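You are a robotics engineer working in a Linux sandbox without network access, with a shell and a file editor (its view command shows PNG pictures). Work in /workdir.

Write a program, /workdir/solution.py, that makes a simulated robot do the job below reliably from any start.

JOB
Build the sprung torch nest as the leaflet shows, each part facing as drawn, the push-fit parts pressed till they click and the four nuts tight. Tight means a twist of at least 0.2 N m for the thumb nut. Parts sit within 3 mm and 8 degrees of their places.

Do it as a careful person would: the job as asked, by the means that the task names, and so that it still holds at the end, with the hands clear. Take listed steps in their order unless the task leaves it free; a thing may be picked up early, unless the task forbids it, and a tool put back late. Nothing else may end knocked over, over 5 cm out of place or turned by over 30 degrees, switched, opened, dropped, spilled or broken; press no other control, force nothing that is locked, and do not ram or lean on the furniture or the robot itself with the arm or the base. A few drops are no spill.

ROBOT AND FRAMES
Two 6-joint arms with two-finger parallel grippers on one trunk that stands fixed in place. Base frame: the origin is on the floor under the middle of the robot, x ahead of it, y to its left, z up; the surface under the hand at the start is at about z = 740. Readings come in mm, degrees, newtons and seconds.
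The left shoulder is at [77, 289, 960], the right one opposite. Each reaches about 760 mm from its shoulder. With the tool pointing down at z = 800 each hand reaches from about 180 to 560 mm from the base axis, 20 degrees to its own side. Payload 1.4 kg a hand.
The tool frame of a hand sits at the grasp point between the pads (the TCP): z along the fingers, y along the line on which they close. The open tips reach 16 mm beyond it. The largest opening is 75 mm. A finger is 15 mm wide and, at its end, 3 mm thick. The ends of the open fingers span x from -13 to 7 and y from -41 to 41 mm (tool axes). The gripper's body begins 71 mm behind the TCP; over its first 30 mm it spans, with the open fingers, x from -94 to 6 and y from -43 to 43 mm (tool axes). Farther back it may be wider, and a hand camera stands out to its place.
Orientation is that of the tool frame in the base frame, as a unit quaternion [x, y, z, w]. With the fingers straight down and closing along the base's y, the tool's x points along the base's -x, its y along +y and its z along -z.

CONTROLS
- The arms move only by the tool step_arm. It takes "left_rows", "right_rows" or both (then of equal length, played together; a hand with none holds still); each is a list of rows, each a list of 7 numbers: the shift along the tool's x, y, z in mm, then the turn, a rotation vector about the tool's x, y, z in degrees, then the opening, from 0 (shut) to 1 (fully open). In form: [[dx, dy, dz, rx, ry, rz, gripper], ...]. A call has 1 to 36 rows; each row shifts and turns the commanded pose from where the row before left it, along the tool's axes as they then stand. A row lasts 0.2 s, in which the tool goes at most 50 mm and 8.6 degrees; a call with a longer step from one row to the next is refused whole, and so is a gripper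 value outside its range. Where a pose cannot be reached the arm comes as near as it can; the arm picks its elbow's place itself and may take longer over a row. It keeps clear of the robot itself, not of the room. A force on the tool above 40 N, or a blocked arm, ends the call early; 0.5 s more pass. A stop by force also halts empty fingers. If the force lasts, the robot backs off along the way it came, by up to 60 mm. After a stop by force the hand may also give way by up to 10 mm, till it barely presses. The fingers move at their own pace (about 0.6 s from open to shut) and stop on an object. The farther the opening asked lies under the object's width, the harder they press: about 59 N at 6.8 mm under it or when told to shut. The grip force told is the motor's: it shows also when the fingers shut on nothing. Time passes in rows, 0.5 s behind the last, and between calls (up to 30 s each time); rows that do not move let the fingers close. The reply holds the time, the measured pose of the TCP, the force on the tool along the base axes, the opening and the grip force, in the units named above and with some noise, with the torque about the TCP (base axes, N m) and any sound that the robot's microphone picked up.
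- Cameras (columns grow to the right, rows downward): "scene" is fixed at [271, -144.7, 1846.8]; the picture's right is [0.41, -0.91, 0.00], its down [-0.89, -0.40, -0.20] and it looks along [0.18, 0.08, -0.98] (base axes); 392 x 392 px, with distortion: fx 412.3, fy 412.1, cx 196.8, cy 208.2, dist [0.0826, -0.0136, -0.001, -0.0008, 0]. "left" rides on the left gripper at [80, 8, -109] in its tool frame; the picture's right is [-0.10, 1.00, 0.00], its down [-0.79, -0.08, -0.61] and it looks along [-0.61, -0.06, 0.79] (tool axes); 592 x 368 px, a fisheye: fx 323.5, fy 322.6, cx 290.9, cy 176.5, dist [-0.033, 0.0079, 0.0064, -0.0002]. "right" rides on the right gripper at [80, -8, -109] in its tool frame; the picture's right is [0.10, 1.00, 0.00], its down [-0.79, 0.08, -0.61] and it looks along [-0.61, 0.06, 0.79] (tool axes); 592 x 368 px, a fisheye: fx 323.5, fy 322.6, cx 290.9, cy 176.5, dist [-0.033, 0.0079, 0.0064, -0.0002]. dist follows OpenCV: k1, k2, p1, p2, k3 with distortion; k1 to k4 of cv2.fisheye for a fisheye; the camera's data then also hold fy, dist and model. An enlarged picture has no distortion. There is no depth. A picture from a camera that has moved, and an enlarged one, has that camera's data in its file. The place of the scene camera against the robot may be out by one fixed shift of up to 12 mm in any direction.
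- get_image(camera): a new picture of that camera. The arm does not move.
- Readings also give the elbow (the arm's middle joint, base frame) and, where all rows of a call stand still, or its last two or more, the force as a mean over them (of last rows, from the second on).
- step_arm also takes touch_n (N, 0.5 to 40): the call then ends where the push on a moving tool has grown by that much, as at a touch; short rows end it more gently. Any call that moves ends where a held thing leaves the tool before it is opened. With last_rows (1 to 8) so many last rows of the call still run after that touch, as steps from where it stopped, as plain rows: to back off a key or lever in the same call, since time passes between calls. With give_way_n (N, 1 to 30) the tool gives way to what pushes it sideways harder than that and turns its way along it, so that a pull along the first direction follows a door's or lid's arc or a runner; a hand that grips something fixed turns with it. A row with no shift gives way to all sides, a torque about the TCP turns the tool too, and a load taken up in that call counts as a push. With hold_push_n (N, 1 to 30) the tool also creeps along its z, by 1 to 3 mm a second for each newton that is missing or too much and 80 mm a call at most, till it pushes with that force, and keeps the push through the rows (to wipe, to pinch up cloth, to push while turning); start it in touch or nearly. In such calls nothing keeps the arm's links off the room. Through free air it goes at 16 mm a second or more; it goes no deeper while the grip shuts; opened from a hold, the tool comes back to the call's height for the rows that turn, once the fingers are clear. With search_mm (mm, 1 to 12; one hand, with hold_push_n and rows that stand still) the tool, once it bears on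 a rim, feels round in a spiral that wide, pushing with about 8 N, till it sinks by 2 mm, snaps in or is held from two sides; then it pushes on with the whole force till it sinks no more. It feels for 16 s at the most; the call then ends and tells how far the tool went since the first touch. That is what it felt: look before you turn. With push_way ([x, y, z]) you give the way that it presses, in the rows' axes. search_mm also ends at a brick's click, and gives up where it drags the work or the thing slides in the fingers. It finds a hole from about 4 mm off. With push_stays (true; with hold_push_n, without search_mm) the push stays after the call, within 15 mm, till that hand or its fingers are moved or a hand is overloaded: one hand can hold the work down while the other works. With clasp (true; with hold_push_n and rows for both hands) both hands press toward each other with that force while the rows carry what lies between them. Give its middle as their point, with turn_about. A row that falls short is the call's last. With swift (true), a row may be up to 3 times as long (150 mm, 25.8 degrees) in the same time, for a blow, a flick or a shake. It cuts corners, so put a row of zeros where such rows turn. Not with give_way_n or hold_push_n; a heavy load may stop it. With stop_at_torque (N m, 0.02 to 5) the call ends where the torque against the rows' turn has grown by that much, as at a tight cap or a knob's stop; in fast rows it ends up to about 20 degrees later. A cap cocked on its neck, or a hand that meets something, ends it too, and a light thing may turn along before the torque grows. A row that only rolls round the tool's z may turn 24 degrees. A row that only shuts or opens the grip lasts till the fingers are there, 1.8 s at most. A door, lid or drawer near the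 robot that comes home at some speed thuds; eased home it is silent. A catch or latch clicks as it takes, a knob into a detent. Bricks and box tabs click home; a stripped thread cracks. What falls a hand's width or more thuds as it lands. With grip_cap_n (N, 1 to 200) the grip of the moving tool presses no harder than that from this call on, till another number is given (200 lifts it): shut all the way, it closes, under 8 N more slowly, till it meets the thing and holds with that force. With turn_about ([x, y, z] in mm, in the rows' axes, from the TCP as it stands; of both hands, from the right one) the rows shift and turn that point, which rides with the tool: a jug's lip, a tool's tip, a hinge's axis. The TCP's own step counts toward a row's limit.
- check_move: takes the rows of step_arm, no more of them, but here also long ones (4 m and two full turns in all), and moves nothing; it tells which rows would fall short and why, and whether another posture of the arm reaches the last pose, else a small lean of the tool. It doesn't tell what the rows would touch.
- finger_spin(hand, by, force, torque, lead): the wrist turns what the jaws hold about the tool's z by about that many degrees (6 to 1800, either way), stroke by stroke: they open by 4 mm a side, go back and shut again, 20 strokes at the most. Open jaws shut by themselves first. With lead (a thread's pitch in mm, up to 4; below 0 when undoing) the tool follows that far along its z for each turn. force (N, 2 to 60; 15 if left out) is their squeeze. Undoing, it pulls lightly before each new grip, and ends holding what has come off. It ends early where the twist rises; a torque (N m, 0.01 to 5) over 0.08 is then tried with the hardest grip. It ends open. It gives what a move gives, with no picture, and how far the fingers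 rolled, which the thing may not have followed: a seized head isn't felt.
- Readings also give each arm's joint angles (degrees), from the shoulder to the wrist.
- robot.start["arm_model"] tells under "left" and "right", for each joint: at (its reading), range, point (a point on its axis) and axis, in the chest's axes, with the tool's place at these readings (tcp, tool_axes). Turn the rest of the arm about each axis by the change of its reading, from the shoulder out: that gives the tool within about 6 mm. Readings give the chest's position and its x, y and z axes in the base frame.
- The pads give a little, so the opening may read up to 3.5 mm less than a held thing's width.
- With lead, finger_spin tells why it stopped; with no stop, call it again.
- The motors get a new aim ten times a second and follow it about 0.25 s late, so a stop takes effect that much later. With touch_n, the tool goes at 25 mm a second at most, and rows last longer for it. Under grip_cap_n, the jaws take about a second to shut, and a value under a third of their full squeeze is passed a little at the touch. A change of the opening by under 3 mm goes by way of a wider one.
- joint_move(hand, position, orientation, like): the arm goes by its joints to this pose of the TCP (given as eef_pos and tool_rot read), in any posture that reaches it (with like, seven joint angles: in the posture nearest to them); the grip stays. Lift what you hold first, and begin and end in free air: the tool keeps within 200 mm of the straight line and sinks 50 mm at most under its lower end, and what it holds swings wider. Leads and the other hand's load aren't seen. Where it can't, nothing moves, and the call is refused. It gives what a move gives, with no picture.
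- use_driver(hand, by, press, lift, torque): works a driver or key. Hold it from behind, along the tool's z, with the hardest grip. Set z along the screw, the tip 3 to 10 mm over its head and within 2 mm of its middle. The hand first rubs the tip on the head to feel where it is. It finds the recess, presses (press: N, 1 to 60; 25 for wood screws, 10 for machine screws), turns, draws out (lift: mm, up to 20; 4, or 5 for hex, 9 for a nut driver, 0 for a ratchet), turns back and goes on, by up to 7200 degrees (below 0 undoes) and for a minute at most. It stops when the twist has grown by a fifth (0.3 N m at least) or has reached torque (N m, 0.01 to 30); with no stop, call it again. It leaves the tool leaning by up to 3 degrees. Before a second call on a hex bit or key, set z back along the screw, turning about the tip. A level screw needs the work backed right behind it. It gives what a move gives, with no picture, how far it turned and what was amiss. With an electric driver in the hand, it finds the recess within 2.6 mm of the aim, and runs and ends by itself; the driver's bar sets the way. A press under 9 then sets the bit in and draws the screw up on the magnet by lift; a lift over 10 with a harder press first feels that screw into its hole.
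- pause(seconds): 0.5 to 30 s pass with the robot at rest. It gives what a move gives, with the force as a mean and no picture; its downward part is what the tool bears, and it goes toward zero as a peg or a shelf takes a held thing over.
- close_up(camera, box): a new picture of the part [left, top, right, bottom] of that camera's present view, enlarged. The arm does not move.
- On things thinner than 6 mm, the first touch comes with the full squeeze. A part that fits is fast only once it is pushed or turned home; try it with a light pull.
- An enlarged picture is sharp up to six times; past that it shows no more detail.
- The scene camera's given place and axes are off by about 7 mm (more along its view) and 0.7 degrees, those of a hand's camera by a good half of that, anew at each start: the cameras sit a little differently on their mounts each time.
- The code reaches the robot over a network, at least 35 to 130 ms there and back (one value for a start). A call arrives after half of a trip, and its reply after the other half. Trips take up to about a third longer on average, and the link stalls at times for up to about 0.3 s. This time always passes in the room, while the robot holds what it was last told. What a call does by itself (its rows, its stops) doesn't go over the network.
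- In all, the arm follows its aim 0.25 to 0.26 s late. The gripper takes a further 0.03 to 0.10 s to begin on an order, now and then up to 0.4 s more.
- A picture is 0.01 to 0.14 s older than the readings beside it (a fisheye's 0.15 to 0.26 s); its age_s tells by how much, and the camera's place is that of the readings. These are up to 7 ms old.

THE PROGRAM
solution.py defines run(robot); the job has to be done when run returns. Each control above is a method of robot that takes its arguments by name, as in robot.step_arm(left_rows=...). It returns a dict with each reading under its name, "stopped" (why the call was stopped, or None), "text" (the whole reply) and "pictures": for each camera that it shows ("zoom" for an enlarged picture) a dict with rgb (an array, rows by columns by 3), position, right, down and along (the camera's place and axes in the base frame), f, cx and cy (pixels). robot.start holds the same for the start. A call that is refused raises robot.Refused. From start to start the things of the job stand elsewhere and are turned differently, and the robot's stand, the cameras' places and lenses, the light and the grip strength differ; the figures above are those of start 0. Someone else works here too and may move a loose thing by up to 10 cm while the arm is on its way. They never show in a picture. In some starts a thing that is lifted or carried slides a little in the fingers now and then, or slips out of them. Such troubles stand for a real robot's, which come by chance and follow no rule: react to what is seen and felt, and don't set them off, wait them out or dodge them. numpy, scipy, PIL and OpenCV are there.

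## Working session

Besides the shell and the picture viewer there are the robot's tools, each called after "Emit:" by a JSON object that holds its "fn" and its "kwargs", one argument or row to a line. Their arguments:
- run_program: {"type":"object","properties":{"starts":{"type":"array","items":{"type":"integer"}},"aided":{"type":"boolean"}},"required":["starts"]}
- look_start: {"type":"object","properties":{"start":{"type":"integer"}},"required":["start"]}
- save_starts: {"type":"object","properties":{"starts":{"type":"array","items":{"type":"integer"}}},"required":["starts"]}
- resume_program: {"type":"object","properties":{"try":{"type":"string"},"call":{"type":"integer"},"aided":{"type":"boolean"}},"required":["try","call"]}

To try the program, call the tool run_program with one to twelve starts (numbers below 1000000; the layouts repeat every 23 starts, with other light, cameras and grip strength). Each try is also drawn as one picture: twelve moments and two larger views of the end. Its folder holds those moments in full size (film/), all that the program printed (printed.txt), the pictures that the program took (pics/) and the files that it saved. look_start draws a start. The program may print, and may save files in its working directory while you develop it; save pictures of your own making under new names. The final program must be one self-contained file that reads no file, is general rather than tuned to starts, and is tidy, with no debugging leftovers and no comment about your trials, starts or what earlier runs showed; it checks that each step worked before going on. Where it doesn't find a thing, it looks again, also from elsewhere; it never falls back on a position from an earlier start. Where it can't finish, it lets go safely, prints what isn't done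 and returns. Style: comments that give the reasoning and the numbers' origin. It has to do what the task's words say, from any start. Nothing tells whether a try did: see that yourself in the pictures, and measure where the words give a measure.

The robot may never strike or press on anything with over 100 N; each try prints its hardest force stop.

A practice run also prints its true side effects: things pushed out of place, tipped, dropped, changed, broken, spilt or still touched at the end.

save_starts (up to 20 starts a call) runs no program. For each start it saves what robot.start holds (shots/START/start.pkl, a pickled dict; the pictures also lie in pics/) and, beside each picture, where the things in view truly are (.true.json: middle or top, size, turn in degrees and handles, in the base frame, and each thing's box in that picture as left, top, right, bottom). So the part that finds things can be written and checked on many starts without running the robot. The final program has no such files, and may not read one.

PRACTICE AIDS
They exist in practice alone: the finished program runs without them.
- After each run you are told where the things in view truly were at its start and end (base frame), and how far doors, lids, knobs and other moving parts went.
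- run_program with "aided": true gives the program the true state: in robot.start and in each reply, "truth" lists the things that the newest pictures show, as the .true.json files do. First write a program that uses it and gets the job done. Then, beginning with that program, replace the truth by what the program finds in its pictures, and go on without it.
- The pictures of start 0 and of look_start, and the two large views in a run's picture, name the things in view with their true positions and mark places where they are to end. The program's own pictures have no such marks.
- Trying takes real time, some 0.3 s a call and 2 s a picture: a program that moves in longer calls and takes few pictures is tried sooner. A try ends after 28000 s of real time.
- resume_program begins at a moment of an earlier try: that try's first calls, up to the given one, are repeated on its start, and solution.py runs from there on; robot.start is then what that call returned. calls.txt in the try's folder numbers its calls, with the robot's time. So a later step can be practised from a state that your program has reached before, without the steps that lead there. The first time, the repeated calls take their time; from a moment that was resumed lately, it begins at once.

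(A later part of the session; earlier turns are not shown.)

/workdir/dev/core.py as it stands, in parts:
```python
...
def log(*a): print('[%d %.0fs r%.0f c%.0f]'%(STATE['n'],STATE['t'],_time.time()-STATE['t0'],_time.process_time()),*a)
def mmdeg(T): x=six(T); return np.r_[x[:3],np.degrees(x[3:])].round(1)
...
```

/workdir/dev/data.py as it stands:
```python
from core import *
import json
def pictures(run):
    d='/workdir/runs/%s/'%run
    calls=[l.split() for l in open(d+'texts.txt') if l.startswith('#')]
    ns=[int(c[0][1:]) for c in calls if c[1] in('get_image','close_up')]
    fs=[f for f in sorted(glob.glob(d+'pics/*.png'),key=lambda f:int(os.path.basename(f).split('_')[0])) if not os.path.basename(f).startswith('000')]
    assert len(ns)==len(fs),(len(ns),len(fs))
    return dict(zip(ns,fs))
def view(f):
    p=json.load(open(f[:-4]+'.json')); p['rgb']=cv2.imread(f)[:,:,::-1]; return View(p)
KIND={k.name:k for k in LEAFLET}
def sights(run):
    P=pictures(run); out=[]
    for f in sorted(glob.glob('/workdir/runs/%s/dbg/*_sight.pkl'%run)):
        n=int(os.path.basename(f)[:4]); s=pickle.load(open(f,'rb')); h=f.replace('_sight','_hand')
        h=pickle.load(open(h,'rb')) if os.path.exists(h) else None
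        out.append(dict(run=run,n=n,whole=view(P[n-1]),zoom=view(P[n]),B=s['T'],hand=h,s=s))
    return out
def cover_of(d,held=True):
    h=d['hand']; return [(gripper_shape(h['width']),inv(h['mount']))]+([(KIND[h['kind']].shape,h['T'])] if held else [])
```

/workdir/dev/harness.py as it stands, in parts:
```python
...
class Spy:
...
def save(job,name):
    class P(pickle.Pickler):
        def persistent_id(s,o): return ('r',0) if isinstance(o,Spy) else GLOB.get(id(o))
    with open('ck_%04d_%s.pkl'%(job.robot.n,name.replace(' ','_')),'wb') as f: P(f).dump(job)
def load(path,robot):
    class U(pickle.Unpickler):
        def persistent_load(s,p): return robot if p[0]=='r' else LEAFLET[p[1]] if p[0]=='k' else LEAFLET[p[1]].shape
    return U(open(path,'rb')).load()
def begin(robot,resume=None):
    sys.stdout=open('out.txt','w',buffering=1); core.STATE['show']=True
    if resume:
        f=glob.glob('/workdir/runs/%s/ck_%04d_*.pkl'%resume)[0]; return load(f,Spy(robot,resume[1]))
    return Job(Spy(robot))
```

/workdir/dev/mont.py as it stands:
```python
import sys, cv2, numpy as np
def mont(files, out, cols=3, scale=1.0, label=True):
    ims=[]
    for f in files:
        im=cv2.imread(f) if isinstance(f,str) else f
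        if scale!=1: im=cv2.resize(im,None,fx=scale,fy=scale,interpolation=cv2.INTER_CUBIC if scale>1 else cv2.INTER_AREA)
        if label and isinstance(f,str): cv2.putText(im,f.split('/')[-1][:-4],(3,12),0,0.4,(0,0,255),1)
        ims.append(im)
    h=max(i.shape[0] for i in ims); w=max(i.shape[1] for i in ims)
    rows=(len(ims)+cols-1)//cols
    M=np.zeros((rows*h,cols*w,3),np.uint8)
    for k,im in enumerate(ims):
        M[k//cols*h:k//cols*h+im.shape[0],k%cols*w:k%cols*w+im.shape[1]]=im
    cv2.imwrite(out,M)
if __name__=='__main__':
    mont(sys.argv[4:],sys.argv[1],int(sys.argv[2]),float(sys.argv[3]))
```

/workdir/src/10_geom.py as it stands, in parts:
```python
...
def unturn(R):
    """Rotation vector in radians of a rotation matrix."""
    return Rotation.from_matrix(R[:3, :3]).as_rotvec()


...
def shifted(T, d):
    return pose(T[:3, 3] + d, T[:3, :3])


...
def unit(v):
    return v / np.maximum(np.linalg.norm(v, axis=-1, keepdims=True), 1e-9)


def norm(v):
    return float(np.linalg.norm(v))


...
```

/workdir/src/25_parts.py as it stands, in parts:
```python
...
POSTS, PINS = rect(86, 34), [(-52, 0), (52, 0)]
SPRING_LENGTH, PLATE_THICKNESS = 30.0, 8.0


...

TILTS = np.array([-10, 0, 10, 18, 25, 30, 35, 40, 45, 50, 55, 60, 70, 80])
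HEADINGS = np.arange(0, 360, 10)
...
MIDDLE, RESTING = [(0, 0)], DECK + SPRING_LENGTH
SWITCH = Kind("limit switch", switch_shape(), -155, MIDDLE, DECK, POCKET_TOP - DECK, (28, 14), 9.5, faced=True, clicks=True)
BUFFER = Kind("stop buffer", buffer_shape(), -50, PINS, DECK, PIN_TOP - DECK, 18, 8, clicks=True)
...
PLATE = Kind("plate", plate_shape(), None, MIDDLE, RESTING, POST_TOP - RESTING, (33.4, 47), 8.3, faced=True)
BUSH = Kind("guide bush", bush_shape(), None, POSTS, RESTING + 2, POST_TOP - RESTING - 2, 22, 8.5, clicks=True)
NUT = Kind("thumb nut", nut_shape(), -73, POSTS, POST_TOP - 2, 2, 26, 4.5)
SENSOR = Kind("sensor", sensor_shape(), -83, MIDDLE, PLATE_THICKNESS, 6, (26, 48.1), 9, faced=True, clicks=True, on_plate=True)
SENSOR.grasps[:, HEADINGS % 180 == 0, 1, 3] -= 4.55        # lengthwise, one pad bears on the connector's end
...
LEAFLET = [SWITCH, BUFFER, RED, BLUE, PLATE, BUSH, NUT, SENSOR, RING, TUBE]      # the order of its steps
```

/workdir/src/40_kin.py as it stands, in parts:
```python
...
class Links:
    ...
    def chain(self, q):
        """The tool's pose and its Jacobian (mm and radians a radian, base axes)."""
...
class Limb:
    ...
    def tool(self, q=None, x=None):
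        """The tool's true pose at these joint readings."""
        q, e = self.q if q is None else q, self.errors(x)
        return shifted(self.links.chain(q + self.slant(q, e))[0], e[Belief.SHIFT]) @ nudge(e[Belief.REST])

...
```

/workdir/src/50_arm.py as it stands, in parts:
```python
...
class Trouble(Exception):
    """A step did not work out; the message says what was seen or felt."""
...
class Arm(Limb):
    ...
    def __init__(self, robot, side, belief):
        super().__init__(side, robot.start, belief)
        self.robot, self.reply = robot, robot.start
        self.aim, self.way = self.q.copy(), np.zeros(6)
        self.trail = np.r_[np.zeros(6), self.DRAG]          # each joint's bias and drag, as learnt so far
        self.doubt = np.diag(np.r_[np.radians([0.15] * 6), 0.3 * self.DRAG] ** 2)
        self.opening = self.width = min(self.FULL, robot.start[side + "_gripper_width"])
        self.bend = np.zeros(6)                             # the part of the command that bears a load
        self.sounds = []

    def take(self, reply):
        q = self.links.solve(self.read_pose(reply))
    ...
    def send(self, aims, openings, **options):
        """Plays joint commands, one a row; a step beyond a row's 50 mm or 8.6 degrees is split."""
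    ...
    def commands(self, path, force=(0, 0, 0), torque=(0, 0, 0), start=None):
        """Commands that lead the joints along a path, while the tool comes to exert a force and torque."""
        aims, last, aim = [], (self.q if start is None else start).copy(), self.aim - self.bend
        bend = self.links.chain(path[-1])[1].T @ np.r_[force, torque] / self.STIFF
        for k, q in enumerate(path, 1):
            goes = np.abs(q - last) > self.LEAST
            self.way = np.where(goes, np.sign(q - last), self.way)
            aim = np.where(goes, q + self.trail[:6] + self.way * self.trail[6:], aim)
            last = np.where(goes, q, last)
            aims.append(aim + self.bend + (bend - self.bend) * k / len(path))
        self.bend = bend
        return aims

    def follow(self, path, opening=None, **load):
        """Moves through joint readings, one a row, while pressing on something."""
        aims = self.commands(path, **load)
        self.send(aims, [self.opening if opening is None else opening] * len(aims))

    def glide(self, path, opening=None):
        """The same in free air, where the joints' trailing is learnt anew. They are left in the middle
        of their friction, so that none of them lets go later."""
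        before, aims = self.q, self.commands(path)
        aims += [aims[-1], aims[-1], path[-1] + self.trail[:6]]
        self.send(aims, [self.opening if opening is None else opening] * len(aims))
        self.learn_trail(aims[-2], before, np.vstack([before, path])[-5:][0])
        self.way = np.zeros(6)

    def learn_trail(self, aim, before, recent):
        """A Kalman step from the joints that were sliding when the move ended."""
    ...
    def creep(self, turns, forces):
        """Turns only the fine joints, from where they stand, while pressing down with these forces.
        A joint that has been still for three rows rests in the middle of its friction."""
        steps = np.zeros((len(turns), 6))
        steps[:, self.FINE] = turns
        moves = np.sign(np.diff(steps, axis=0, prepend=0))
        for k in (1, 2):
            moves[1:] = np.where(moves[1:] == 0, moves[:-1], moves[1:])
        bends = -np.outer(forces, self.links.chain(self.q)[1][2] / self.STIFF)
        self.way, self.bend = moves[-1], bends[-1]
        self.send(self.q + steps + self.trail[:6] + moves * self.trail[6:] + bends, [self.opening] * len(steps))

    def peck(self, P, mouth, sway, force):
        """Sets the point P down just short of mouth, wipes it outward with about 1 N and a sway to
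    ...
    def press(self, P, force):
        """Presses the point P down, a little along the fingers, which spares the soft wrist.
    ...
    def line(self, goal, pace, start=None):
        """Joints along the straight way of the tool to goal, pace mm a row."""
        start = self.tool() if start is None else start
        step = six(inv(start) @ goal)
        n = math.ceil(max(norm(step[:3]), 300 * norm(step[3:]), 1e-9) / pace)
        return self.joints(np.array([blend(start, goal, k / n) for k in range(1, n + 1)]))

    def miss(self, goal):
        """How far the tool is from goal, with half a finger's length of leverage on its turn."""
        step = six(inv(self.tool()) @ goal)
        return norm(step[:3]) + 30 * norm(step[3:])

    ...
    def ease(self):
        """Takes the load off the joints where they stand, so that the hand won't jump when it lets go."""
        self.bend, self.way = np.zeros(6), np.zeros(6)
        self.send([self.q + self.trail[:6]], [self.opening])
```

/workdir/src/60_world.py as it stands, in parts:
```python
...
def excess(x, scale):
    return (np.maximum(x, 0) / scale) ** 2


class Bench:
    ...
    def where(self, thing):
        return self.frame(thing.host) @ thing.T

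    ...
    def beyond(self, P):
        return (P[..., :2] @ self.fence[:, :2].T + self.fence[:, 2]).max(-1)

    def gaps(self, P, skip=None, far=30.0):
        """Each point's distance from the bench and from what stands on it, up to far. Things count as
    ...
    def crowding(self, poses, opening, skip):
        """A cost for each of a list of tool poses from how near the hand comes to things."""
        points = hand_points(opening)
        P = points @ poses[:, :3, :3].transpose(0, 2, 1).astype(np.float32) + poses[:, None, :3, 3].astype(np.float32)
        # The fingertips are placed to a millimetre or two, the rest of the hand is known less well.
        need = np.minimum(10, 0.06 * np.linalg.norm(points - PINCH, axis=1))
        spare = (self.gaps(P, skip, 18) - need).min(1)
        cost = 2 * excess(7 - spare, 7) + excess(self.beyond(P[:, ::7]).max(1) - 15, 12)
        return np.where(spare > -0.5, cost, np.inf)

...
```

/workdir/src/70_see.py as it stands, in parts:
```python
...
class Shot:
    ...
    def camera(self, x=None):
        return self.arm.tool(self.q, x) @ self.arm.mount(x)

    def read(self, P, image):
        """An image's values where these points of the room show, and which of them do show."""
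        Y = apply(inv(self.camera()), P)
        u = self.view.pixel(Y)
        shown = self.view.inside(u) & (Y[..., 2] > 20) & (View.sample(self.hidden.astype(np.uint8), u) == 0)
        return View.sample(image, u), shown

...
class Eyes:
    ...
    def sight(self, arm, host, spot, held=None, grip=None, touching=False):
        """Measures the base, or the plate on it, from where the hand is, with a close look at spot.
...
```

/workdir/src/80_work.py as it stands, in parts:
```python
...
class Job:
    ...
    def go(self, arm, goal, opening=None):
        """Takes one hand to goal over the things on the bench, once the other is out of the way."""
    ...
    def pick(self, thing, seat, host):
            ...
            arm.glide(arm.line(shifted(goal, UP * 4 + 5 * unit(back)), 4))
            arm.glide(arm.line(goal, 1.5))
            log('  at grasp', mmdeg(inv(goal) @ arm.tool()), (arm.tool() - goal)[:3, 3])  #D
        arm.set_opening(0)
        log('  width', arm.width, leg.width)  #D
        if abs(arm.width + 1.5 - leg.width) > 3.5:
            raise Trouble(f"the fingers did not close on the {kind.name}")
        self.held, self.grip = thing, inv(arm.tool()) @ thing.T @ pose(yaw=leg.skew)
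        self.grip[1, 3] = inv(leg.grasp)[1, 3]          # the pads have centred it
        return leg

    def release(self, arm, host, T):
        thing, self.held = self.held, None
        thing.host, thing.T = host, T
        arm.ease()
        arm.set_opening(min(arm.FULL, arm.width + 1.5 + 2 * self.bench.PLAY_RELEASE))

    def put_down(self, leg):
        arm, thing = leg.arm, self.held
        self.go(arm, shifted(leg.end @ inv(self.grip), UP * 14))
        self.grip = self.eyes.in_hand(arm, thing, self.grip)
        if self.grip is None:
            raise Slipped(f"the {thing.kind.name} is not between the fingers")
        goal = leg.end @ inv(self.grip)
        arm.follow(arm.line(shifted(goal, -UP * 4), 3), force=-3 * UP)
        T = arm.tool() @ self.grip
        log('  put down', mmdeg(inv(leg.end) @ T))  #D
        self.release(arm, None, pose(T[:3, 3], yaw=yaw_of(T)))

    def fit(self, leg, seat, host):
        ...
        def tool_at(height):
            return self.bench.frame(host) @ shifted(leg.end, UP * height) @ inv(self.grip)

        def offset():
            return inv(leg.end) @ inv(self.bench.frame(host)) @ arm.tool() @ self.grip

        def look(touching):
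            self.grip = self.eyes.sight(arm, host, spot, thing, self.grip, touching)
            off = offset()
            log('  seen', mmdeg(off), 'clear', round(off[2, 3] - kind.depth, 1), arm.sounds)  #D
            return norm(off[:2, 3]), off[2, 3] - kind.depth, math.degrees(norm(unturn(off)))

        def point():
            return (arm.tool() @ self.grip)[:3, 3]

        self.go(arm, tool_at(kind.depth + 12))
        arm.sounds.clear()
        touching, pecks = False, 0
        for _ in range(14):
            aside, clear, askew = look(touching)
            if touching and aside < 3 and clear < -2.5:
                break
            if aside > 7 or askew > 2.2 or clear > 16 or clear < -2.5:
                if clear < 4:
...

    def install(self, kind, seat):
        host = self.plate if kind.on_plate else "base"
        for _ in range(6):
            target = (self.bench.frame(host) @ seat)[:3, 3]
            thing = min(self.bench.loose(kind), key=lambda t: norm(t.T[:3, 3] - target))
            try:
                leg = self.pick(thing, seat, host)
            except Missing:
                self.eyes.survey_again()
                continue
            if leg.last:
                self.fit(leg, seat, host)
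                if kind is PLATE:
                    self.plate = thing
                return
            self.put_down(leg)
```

```bash
cd /workdir; for s in 0 1 5 11; do echo == $s; awk '/^#/{c=$0} /heard/{print c, $0}' runs/026_start$s/texts.txt | cut -c1-120; done; sed -n '/^\[25 /,/^\[52 /p' runs/026_start11/out.txt | cut -c1-150; cat runs/026_start11/printed.txt | head; ls runs/026_start11
```

```text
== 0
#72 step_arm {'right_rows': 6} heard: snap
#90 step_arm {'right_rows': 4} heard: snap
#111 step_arm {'right_rows': 4} heard: snap
== 1
#46 step_arm {'right_rows': 36} heard: snap
#67 step_arm {'right_rows': 4} heard: snap
#88 step_arm {'right_rows': 2} heard: snap
== 5
#70 step_arm {'right_rows': 5} heard: snap
#87 step_arm {'right_rows': 36} heard: snap
#111 step_arm {'right_rows': 3} heard: snap
== 11
#63 step_arm {'right_rows': 3} heard: snap
#81 step_arm {'right_rows': 5} heard: snap
[25 61s r83 c22] locate limit switch [0.78 0.79 0.3  0.3  0.24 0.4  0.29 0.26] [ 8.41 -3.11  1.12] z 1.1 yaw 170 lean 0.4
[25 61s r83 c22] leg limit switch left last (537,123) h-100 t35 q[-13  63  44  69  36  85] (543,-51) h-7 t35 q[-39  65  39  44 -16 -27]
[27 69s r89 c22] locate limit switch [0.72] [-0.67  0.12 -0.92] z 0.2 yaw 171 lean 0.2
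[29 73s r92 c22]   at grasp [ 0.3  1.2 -0.  -0.1 -0.   0.1] [ 1.18  0.07 -0.12]
[30 74s r92 c22]   width 27.2 28.0
[34 83s r106 c23] in hand limit switch 0.68 [-0.2  1.2 -0.6 -0.2  0.  -0.2]
[34 83s r106 c24] sight 0.56 [ 0.9  1.5  1.9 -0.1 -0.2  0.4]
[34 83s r106 c24]   surprise 5 [ 0. -0.  0. -0.  0.  0.]
[34 83s r106 c24]   seen [-1.2 -1.4 20.   0.  -0.1 -0.3] clear 13.0 []
[34 83s r106 c24]   peck
[38 94s r120 c24] in hand limit switch 0.65 [-0.  -0.1 -0.3  0.1 -0.2 -0.1]
[38 94s r120 c25] sight 0.69 [-0.5 -0.1 -2.  -0.2 -0.2 -0.2]
[38 94s r120 c25]   surprise 10 [-0. -0. -0. -0. -0. -0.]
[38 94s r120 c25]   seen [ 0.2  1.1  5.   0.3 -0.1 -0.2] clear -2.0 []
[38 94s r120 c25]   harder
[41 96s r125 c25] in hand limit switch 0.56 [-0.1  0.3  0.5  0.4  0.4 -0.3]
[41 96s r126 c26] sight 0.65 [ 1.3 -1.2 -0.5 -0.3 -0.  -0.1]
[41 96s r126 c26]   surprise 10 [ 0.  -0.1 -0.  -0.1  0.  -0. ]
[41 96s r126 c26]   seen [-0.2  0.9  0.5  0.4  0.5 -0.4] clear -6.5 []
[42 99s r129 c26]   down [-1.4  2.9  1.6  0.1  0.5 -0.3] [5.9, -5.8, 5.9] []
[43 101s r131 c26]   pressed 7 [-1.4  2.2  0.3 -0.1  0.5 -0.3] [1.4, -3.0, 8.5] []
[44 102s r133 c26]   pressed 11 [-1.6  2.2 -1.2  0.3  0.3 -0.3] [3.5, -5.2, 12.4] []
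[45 103s r135 c26]   pressed 15 [-1.8  1.5 -2.6 -0.1  0.4 -0.3] [-3.6, 0.7, 16.4] []
[46 105s r137 c26]   pressed 19 [-1.9  0.7 -4.  -0.4  0.4 -0.4] [-7.9, 2.9, 18.7] []
[49 106s r141 c27] in hand limit switch 0.54 [-0.1  0.   0.1  0.3  0.1 -0.1]
[49 106s r142 c28] sight 0.65 [-1.   2.1  1.6 -0.1 -0.1  0.3]
[49 106s r142 c28]   surprise 8 [-0.  0.  0. -0. -0.  0.]
[49 106s r142 c28]   seen [-0.2  1.1  0.5  0.3  0.8 -0.6] clear -6.4 []
[49 106s r142 c28]   SEATED limit switch [-0.2  1.1  0.5  0.3  0.8 -0.6] []
[52 112s r148 c28] leg stop buffer right last (424,53) h40 t30 q[44 48 76 26  1  3] (552,-3) h33 t30 q[30 61 46 42 -3 -2]
calls.txt
ck_0022_survey.pkl
ck_0052_limit_switch.pkl
ck_0071_stop_buffer.pkl
ck_0089_stop_buffer.pkl
ck_0108_red_spring.pkl
ck_0129_red_spring.pkl
ck_0149_blue_spring.pkl
ck_0170_blue_spring.pkl
dbg
film
film.png
out.txt
pics
printed.txt
solution.py
texts.txt
```

```bash
cd /workdir; ls runs/026_start11/dbg | sed -n 1,24p | tr '\n' ' '; python3 dev/mont.py v/a.png 3 1 runs/026_start11/dbg/0049_hand.jpg runs/026_start11/dbg/0049_sightz.jpg runs/026_start11/dbg/0049_sight.jpg; cd dev; python3 -c "
from data import *
P=pictures('026_start11'); print([(n,os.path.basename(f)) for n,f in P.items() if 28<n<66])
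ims=[cv2.imread(P[n])[::-1,::-1].copy() for n in (49,60)]
mont(ims,'../v/b.png',2,1.3)"
```

```text
0025_locate.jpg 0025_locate.pkl 0027_locate.jpg 0027_locate.pkl 0034_hand.jpg 0034_hand.pkl 0034_sight.jpg 0034_sight.pkl 0034_sightz.jpg 0038_hand.jpg 0038_hand.pkl 0038_sight.jpg 0038_sight.pkl 0038_sightz.jpg 0041_hand.jpg 0041_hand.pkl 0041_sight.jpg 0041_sight.pkl 0041_sightz.jpg 0049_hand.jpg 0049_hand.pkl 0049_sight.jpg 0049_sight.pkl 0049_sightz.jpg [(33, '042_left.png'), (34, '043_zoom.png'), (37, '047_left.png'), (38, '048_zoom.png'), (40, '050_left.png'), (41, '051_zoom.png'), (48, '060_left.png'), (49, '061_zoom.png'), (55, '069_zoom.png'), (60, '076_right.png'), (61, '077_zoom.png'), (64, '081_right.png'), (65, '082_zoom.png')]
```

View /workdir/v/a.png

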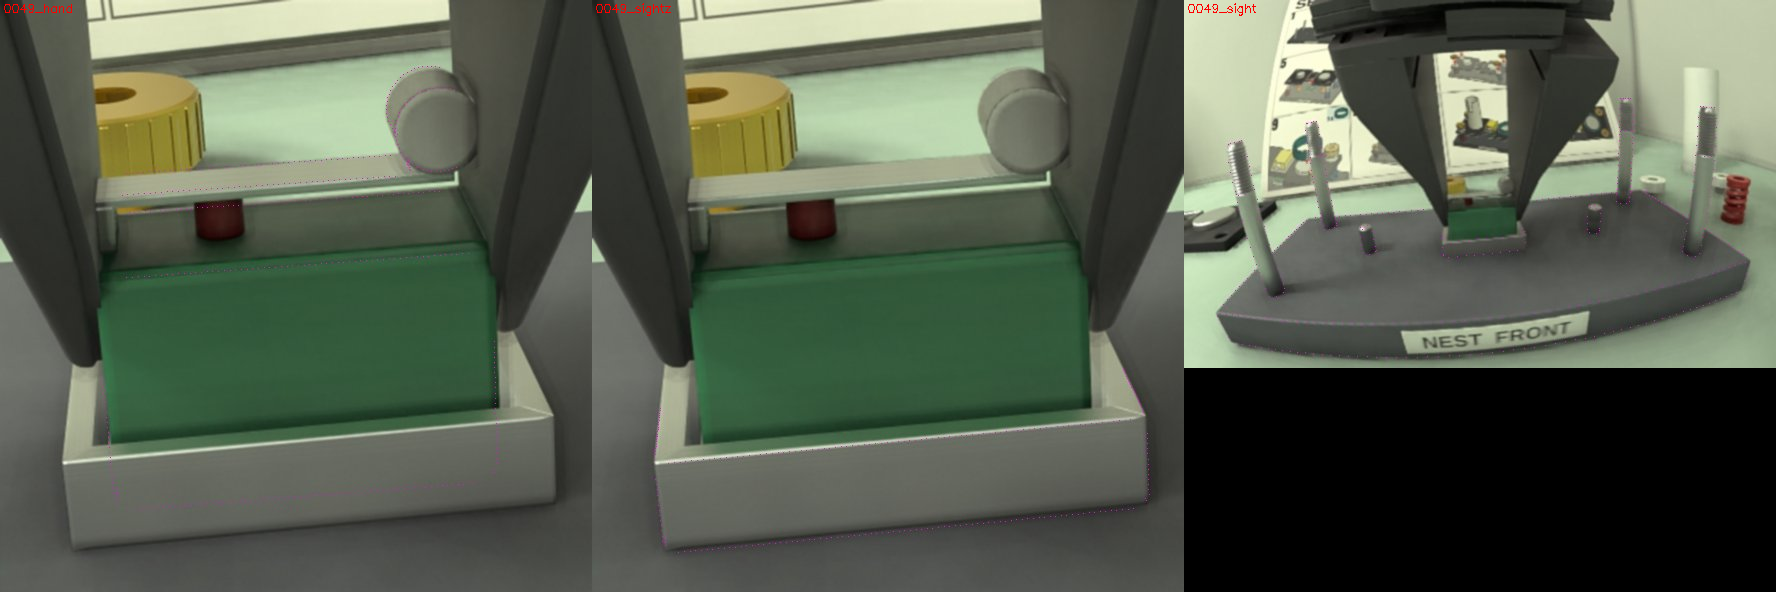

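```bash
cd /workdir; python3 - <<'E'
import re
def sub(f,a,b,n=1):
    s=open(f).read(); assert s.count(a)>=1,(f,a); open(f,'w').write(s.replace(a,b) if n==0 else s.replace(a,b,n))
f='src/50_arm.py'
sub(f,"""        self.sounds = []

""","""        self.weight, self.burden = 0.0, np.zeros(3)         # of a heavy part, in N, and its place in the tool's frame
        self.sounds = []

    def sag(self, q):
        \"\"\"How far the part in the hand bends each joint.\"\"\"
        if not self.weight:
            return np.zeros(6)
        T, J = self.links.chain(q)
        return J.T @ np.r_[UP, np.cross(T[:3, :3] @ self.burden, UP)] * self.weight / self.STIFF

""")
sub(f,"""        bend = self.links.chain(path[-1])[1].T @ np.r_[force, torque] / self.STIFF
""","""        bend, before = self.links.chain(path[-1])[1].T @ np.r_[force, torque] / self.STIFF, self.bend - self.sag(last)
""")
sub(f,"""            aims.append(aim + self.bend + (bend - self.bend) * k / len(path))
        self.bend = bend
""","""            aims.append(aim + self.sag(q) + before + (bend - before) * k / len(path))
        self.bend = bend + self.sag(path[-1])
""")
sub(f,"path[-1] + self.trail[:6]]","path[-1] + self.trail[:6] + self.bend]")
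sub(f,"self.learn_trail(aims[-2], before,","self.learn_trail(aims[-2] - self.bend, before,")
sub(f,"bends = -np.outer(forces,","bends = self.sag(self.q) - np.outer(forces,")
sub(f,"""        self.bend, self.way = np.zeros(6), np.zeros(6)
        self.send([self.q + self.trail[:6]], [self.opening])""","""        self.bend, self.way = self.sag(self.q), np.zeros(6)
        self.send([self.q + self.trail[:6] + self.bend], [self.opening])""")
f='src/25_parts.py'
sub(f,"(28, 14), 9.5,","(28, 14), 11,")
sub(f,"22, 8.5, clicks","22, 9, clicks")
sub(f,"(26, 48.1), 9,","(26, 48.1), 10.5,")
sub(f,"[-10, 0, 10, 18, 25, 30, 35, 40, 45, 50, 55, 60, 70, 80]","[-10, 0, 10, 18, 25, 30, 35, 40, 45, 50, 53, 56, 60, 70, 80]")
sub(f,"SPRING_LENGTH, PLATE_THICKNESS = 30.0, 8.0","SPRING_LENGTH, PLATE_THICKNESS = 30.0, 8.0\nPLATE_WEIGHT = 4.3                  # N: 160 cubic cm of aluminium; the other parts weigh too little to matter")
f='src/60_world.py'
sub(f,"""        spare = (self.gaps(P, skip, 18) - need).min(1)
        cost = 2 * excess(7 - spare, 7) + excess(self.beyond(P[:, ::7]).max(1) - 15, 12)
        return np.where(spare > -0.5, cost, np.inf)""","""        gaps = self.gaps(P, skip, 18)
        spare = (gaps - need).min(1)
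        cost = 2 * excess(7 - spare, 7) + 4 * excess(-spare, 2) + excess(self.beyond(P[:, ::7]).max(1) - 15, 12)
        return np.where((gaps - 0.3 * need).min(1) > 0, cost, np.inf)""")
f='src/80_work.py'
sub(f,"""        self.grip[1, 3] = inv(leg.grasp)[1, 3]          # the pads have centred it
""","""        self.grip[1, 3] = inv(leg.grasp)[1, 3]          # the pads have centred it
        if kind is PLATE:
            arm.weight, arm.burden = PLATE_WEIGHT, self.grip[:3, 3]
            arm.ease()
""")
sub(f,"""        thing.host, thing.T = host, T
        arm.ease()""","""        thing.host, thing.T, arm.weight = host, T, 0.0
        arm.ease()""")
sub(f,"force=-3 * UP)\n        T = arm","force=-(3 + arm.weight) * UP)\n        T = arm")
s=open(f).read()
a=s.index("        self.go(arm, tool_at(kind.depth + 12))"); b=s.index("    def install")
s=s[:a]+'''        def rests(clear):
            """It lies on the mouth, which tells its distance from the camera better than its size does."""
            ray = unit(point() - arm.camera()[:3, 3])
            step = (np.clip(clear, -1.0, 0.0) - clear) * ray[2] / (ray[2] ** 2 + 0.1)
            self.grip = inv(arm.tool()) @ shifted(arm.tool() @ self.grip, step * ray)
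            log('  rests', round(step, 1))  #D

        self.go(arm, tool_at(kind.depth + 12))
        arm.sounds.clear()
        last, pecks = "hover", 0
        for _ in range(18):
            aside, clear, askew = look(last != "hover")
            if last != "hover" and (arm.sounds or aside < 6 and clear < -min(5.5, 0.65 * kind.depth)):
                break
            if last == "peck" and (aside < 1.2 or aside < 4 and clear < -1.2):      # caught in the chamfer, perhaps
                log('  harder')  #D
                arm.follow(arm.line(shifted(arm.tool(), -UP * min(7, kind.depth + clear)), 1.5), force=-7 * UP)
                last = "push"
                continue
            if last != "hover" and aside < 6 and clear < 4:
                rests(clear)
                aside, clear, askew = miss()
            if aside > 7 or askew > 2.2 or not -3 < clear < 16:
                if clear < 4:
                    arm.glide(arm.line(shifted(arm.tool(), UP * (7 - clear)), 3))
                arm.glide(arm.line(tool_at(kind.depth + 8), 2))
                last = "hover"
            else:
                log('  peck')  #D
                arm.peck(point(), (tool_at(kind.depth) @ self.grip)[:3, 3], (3, 2, 4)[pecks % 3], 4)
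                last, pecks = "peck", pecks + 1
        else:
            raise Trouble(f"the {kind.name} does not go on")
        if not arm.sounds:
            arm.follow(arm.line(tool_at(-1), 4 if kind.depth > 20 else 2), force=-3 * UP)
            log('  down', mmdeg(offset()), arm.reply[arm.side + '_wrist_force'], arm.sounds)  #D
        for force in (7, 11, 15, 19, 23) if kind.clicks else ():
            if arm.sounds or not arm.press(point(), force):
                break
            log('  pressed', force, mmdeg(offset()), arm.reply[arm.side + '_wrist_force'], arm.sounds)  #D
        arm.ease()
        look(True)
        log('  SEATED', kind.name, mmdeg(offset()), arm.sounds)  #D
        self.release(arm, host, seat.copy())
        arm.glide(arm.line(shifted(arm.tool(), UP * (kind.depth + 10)), 12))

'''+s[b:]
s=s.replace('''        def look(touching):
            self.grip = self.eyes.sight(arm, host, spot, thing, self.grip, touching)
            off = offset()
            log('  seen', mmdeg(off), 'clear', round(off[2, 3] - kind.depth, 1), arm.sounds)  #D
            return norm(off[:2, 3]), off[2, 3] - kind.depth, math.degrees(norm(unturn(off)))
''','''        def miss():
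            off = offset()
            return norm(off[:2, 3]), off[2, 3] - kind.depth, math.degrees(norm(unturn(off)))

        def look(touching):
            self.grip = self.eyes.sight(arm, host, spot, thing, self.grip, touching)
            log('  seen', mmdeg(offset()), 'clear', round(miss()[1], 1), arm.sounds)  #D
            return miss()
''')
open(f,'w').write(s)
sub('dev/harness.py',"        f=glob.glob('/workdir/runs/%s/ck_%04d_*.pkl'%resume)[0]; return load(f,Spy(robot,resume[1]))","""        f=glob.glob('/workdir/runs/%s/ck_%04d_*.pkl'%resume)[0]; job=load(f,Spy(robot,resume[1])); fresh=Job.__new__(Job)
        for a in job.arms:
            for k,v in dict(weight=0.0,burden=np.zeros(3)).items(): a.__dict__.setdefault(k,v)
        return job""")
open('dev/harness.py','a').write('''def todo(job):
    for kind in LEAFLET:
        for seat in kind.seats:
            if not any(t.kind is kind and t.host and norm(t.T[:2,3]-seat[:2,3])<9 for t in job.bench.things): yield kind,seat
def truth(job,*names):
    r=job.robot.get_image(camera='scene')
    return [(t['name'],t.get('middle') or [v for k,v in t.items() if 'mid' in k or 'cent' in k],[v for k,v in t.items() if 'turn' in k],t.get('tilt')) for t in r.get('truth',[]) if any(n in t['name'] for n in names)]
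''')
E
cat > solution.py <<'E'
import sys; sys.path.insert(0,'/workdir/dev')
from harness import *
def run(robot):
    job=begin(robot,('026_start1',186))
    try:
        for kind,seat in todo(job):
            if kind is NUT: break
            job.install(kind,seat); save(job,kind.name); print('trail',[np.degrees(a.trail[:6]).round(1) for a in job.arms])
    except Exception: traceback.print_exc(file=sys.stdout)
E
cd dev; python3 t2.py 1 | tail -8; cat ../shots/1/pics/*scene.true.json 2>/dev/null | head -c 600
```

```text
guide bush right True (320,-300) h10 t10 q[  1  18 125  25  -1 -11] (492,-61) h24 t10 q[30 57 43 68  2  3] 0.1s
thumb nut right True (492,-292) h20 t10 q[  2  47  75  46  -2 -20] (474,-126) h24 t10 q[24 44 62 62  1 -3] 0.2s
thumb nut right True (622,-245) h10 t35 q[ 6 55 65 23 -2 -6] (634,-174) h14 t35 q[13 54 49 40  0 -3] 0.1s
thumb nut right True (673,-296) h-0 t40 q[ 1 63 52 23  1 -1] (652,-109) h14 t40 q[19 59 41 37  4  2] 0.1s
thumb nut right True (478,-348) h10 t0 q[ -5  53  64  60   1 -17] (493,-63) h-76 t0 q[25 53 47 78  1 98] 0.2s
sensor right True (284,-168) h90 t25 q[ 26  13 132  21 -21 -64] (565,-121) h74 t25 q[ 18  58  40  65 -20 -56] 0.0s
ring right True (564,-342) h-90 t35 q[ 2 64 43 72 36 91] (611,-129) h-16 t35 q[21 56 47 45 21 30] 0.2s
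tube right True (429,-277) h20 t25 q[  3  16 107  30  -6 -18] (513,-103) h4 t25 q[26 37 61 55 10 17] 0.1s
{"time_s": 0.0, "things": [{"name": "nest base", "centre": [544.0, -113.0, 779.0], "size": [220.0, 104.0, 78.0], "yaw": -91.0, "tilt": 0, "foot_top_z": [740.0, 818.0], "box": [110, 164, 191, 252]}, {"name": "die spring", "centre": [379.0, 61.0, 755.0], "size": [19.0, 19.0, 30.0], "yaw": -97.0, "tilt": 0, "foot_top_z": [740.0, 770.0], "box": [167, 285, 176, 298]}, {"name": "die spring", "centre": [646.0, -22.0, 755.0], "size": [19.0, 19.0, 30.0], "yaw": -93.0, "tilt": 0, "foot_top_z": [740.0, 770.0], "box": [93, 212, 104, 224]}, {"name": "die spring", "centre": [551.0, 169.0, 755.0], "size": [1
```

Emit:
{"fn": "resume_program", "kwargs": {
  "try": "026_start1",
  "call": 186
}}

```text
start 1: the simulator could not run this start; take another
```

```bash
cd /workdir; ls runs | tail -3; ls runs/028* 2>/dev/null; cat runs/028*/out.txt 2>/dev/null | tail
```

```text
026_start11
026_start5
027_start1
```

Emit:
{"fn": "resume_program", "kwargs": {
  "try": "026_start1",
  "call": 186,
  "aided": true
}}

```text
start 1: the program ran to its end; ended at 444 s after 38 calls; force stops 1, the hardest at 40 N; side effects: nf bush1 is still touched; picture: runs/029_start1/film.png
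truly, at the start (base frame, mm): nest base middle [544.0, -113.0, 779.0], turned -91.0 degrees; die spring middle [379.0, 61.0, 755.0], turned -97.0 degrees; die spring middle [646.0, -22.0, 755.0], turned -93.0 degrees; die spring middle [551.0, 169.0, 755.0], turned -172.0 degrees; die spring middle [402.0, -20.0, 755.0], turned 103.0 degrees; nest plate middle [659.0, 138.0, 751.0], turned -91.0 degrees; guide bush middle [391.0, -169.0, 748.0], turned 155.0 degrees; guide bush middle [447.0, -108.0, 748.0], turned -63.0 degrees; guide bush middle [401.0, -347.0, 748.0], turned 88.0 degrees; guide bush middle [447.0, -319.0, 748.0], turned -106.0 degrees; limit switch middle [457.0, 220.0, 755.0], turned 74.0 degrees; stop buffer middle [448.0, 123.0, 753.0], turned 162.0 degrees; stop buffer middle [455.0, 31.0, 753.0], turned 102.0 degrees; thumb nut middle [652.0, -421.0, 747.0], turned 158.0 degrees; thumb nut middle [291.0, -274.0, 747.0], turned -134.0 degrees; thumb nut middle [459.0, -259.0, 747.0], turned 179.0 degrees
truly, at the end (base frame, mm): nest base middle [543.0, -113.0, 779.0], turned -91.0 degrees; die spring middle [511.0, -26.0, 773.0], turned -117.0 degrees; die spring middle [576.0, -199.0, 773.0], turned -95.0 degrees; die spring middle [579.0, -27.0, 773.0], turned 177.0 degrees; die spring middle [509.0, -198.0, 773.0], turned 72.0 degrees; nest plate middle [543.0, -113.0, 798.0], turned -91.0 degrees; guide bush middle [391.0, -169.0, 748.0], turned 155.0 degrees; guide bush middle [510.0, -26.0, 796.0], turned -64.0 degrees; guide bush middle [401.0, -347.0, 748.0], turned 88.0 degrees; guide bush middle [447.0, -319.0, 748.0], turned -106.0 degrees; limit switch middle [544.0, -112.0, 776.0], turned -91.0 degrees; stop buffer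 middle [543.0, -165.0, 771.0], turned 131.0 degrees; stop buffer middle [544.0, -61.0, 771.0], turned 92.0 degrees; thumb nut middle [652.0, -421.0, 747.0], turned 158.0 degrees; thumb nut middle [291.0, -274.0, 747.0], turned -134.0 degrees; thumb nut middle [459.0, -259.0, 747.0], turned 179.0 degrees
```

```bash
cd /workdir; cat runs/029_start1/out.txt | grep -v surprise | sed 's/ r[0-9]* c[0-9]*\]/]/'| cut -c1-170; grep "stopped\|heard" runs/029_start1/texts.txt; ls runs/029_start1/dbg | tr '\n' ' '
```

```text
[0 0s] leg plate left last (649,139) h-1 t50 q[-18  57  68   3 -12 -11] (535,-111) h-1 t50 q[-48  64  40  34 -34 -35]
[189 379s] locate plate [0.67] [ 1.06  0.91 -1.6 ] z -1.6 yaw -91 lean 0.4
[191 383s]   at grasp [-0.4 -0.9 -0.7  0.5 -0.2 -0.2] [-0.23 -0.94  0.77]
[192 385s]   width 33.2 33.4
[196 390s] in hand plate 0.62 [-0.4  1.6 -0.4 -0.   0.2 -0.2]
[196 390s] sight 0.65 [-0.5  2.7  4.6  0.4 -0.3  0.5]
[196 390s]   seen [ 3.1 -2.7 41.1 -0.1 -0.4 -1. ] clear 10.8 []
[196 390s]   peck
[200 401s] in hand plate 0.66 [ 0.2 -0.  -0.  -0.1 -0.1  0.2]
[200 401s] sight 0.72 [ 1.6 -1.8  0.4 -0.5  0.1 -0.1]
[200 401s]   seen [-1.6 -0.8 11.4  0.1  0.1  0.2] clear -18.9 []
[201 403s]   down [-1.4 -1.2 -1.3  0.2 -0.3  0.1] [-1.4, 1.5, 1.5] []
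[204 404s] in hand plate 0.56 [-0.  -0.  -0.  -0.1  0.2 -0.2]
[204 404s] sight 0.7 [ 0.5 -0.5  0.7  0.1 -0.   0.4]
[204 404s]   seen [-1.3  1.1  0.3  0.6 -0.2 -0.2] clear -30.0 []
[204 404s]   SEATED plate [-1.3  1.1  0.3  0.6 -0.2 -0.2] []
trail [array([ 0.1,  0.3, -0.8,  0.2, -0.2, -0.1]), array([-0. ,  0.2, -0. , -0.2, -0.1, -0.1])]
[207 409s] leg guide bush right last (441,-106) h30 t25 q[26 39 92 27 -2 -3] (507,-27) h30 t25 q[31 52 54 51  1  2]
[210 418s] locate guide bush [0.69 0.69 0.69] [ 1.67 -2.21  1.75] z 1.7 yaw 0 lean 1.0
[212 423s]   at grasp [-0.2  0.9  0.3  0.1 -0.1 -0.1] [-0.24  0.96 -0.2 ]
[213 424s]   width 20.6 22.0
[216 428s] in hand guide bush 0.62 [ 3.   2.5 -2.5  0.5  0.7 -0. ]
[216 428s] sight 0.71 [-0.9 -1.9  1.6 -0.5 -0.3 -0.4]
[216 428s]   seen [ 4.8  3.3 35.7  1.1  0.1  0.7] clear 7.4 []
[216 428s]   peck
[220 438s] in hand guide bush 0.61 [ 0.   0.1  0.1  0.2 -0.1  0. ]
[220 438s] sight 0.67 [ 1.6 -0.7  0.2 -0.3 -0.2 -0.2]
[220 438s]   seen [ 2.   1.4  8.9 -0.2  1.6  0.7] clear -19.4 []
[221 440s]   down [ 1.5  3.7  3.5  0.1 -0.3  0.1] [5.2, 2.8, 3.4] []
[222 441s]   pressed 7 [ 1.9  2.6  2.8  0.4 -0.6 -0.2] [-3.6, -1.1, 6.5] []
[223 442s]   pressed 11 [ 0.9  3.4  2.2  0.2 -0.6 -0.1] [-7.2, -4.5, 9.4] []
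Traceback (most recent call last):
  File "solution.py", line 8, in run
    job.install(kind,seat); save(job,kind.name); print('trail',[np.degrees(a.trail[:6]).round(1) for a in job.arms])
    ~~~~~~~~~~~^^^^^^^^^^^
  File "/workdir/dev/../src/80_work.py", line 155, in install
    self.fit(leg, seat, host)
    ~~~~~~~~^^^^^^^^^^^^^^^^^
  File "/workdir/dev/../src/80_work.py", line 135, in fit
    if arm.sounds or not arm.press(point(), force):
                         ~~~~~~~~~^^^^^^^^^^^^^^^^
  File "/workdir/dev/../src/50_arm.py", line 155, in press
    self.follow([self.q] * 4, force=force * way, torque=np.cross(arm, force * way))
    ~~~~~~~~~~~^^^^^^^^^^^^^^^^^^^^^^^^^^^^^^^^^^^^^^^^^^^^^^^^^^^^^^^^^^^^^^^^^^^^
  File "/workdir/dev/../src/50_arm.py", line 98, in follow
    self.send(aims, [self.opening if opening is None else opening] * len(aims))
    ~~~~~~~~~^^^^^^^^^^^^^^^^^^^^^^^^^^^^^^^^^^^^^^^^^^^^^^^^^^^^^^^^^^^^^^^^^^
  File "/workdir/dev/../src/50_arm.py", line 76, in send
    raise Trouble(reply["stopped"])
core.Trouble: stopped in row 4 (right hand): the force on the tool passed its limit at 40 N (the readings are from after the stop); the commanded pose is now the measured
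stopped in row 4 (right hand): the force on the tool passed its limit at 40 N (the readings are from after the stop); the commanded pose is now the measured one
0189_locate.jpg 0189_locate.pkl 0196_hand.jpg 0196_hand.pkl 0196_sight.jpg 0196_sight.pkl 0196_sightz.jpg 0200_hand.jpg 0200_hand.pkl 0200_sight.jpg 0200_sight.pkl 0200_sightz.jpg 0204_hand.jpg 0204_hand.pkl 0204_sight.jpg 0204_sight.pkl 0204_sightz.jpg 0210_locate.jpg 0210_locate.pkl 0216_hand.jpg 0216_hand.pkl 0216_sight.jpg 0216_sight.pkl 0216_sightz.jpg 0220_hand.jpg 0220_hand.pkl 0220_sight.jpg 0220_sight.pkl 0220_sightz.jpg 
```

```bash
cd /workdir; grep -A24 "^#22[34]" runs/029_start1/texts.txt | grep "^#\|^right\|stop" | cut -c1-150; d=runs/029_start1/dbg; python3 dev/mont.py v/a.png 3 0.9 $d/0210_locate.jpg $d/0216_hand.jpg $d/0220_hand.jpg $d/0216_sight.jpg $d/0220_sight.jpg $d/0204_hand.jpg
```

```text
#223 step_arm {'right_rows': 4}
right_eef_pos: [506.3, -31.1, 817.1]
right_tool_rot: [-0.242, 0.949, 0.042, 0.196]
right_wrist_force: [-7.2, -4.5, 9.4]
right_moment: [0.07, -0.11, 0.01]
right_gripper_width: 20.6
right_finger_force: 51.1
right_joint angles: [31.5, 51.0, 0.0, 69.0, 36.9, 92.0, 2.5]
right_elbow: [251.8, -180.4, 1125.5]
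right joints allow a turn about the tool's z of: [120.0, -120.0]
#224 step_arm {'right_rows': 4}
right_eef_pos: [507.4, -31.4, 812.7]
right_tool_rot: [-0.241, 0.95, 0.042, 0.196]
right_wrist_force: [0.7, 0.3, 1.7]
right_moment: [0.03, -0.01, -0.02]
right_gripper_width: 20.6
right_finger_force: 50.7
right_joint angles: [31.4, 51.6, 0.0, 69.0, 36.4, 92.0, 2.6]
right_elbow: [255.3, -181.9, 1125.4]
right joints allow a turn about the tool's z of: [120.0, -120.0]
stops so far: 1, the hardest at 40 N
stopped in row 4 (right hand): the force on the tool passed its limit at 40 N (the readings are from after the stop); the commanded pose is now the me
```

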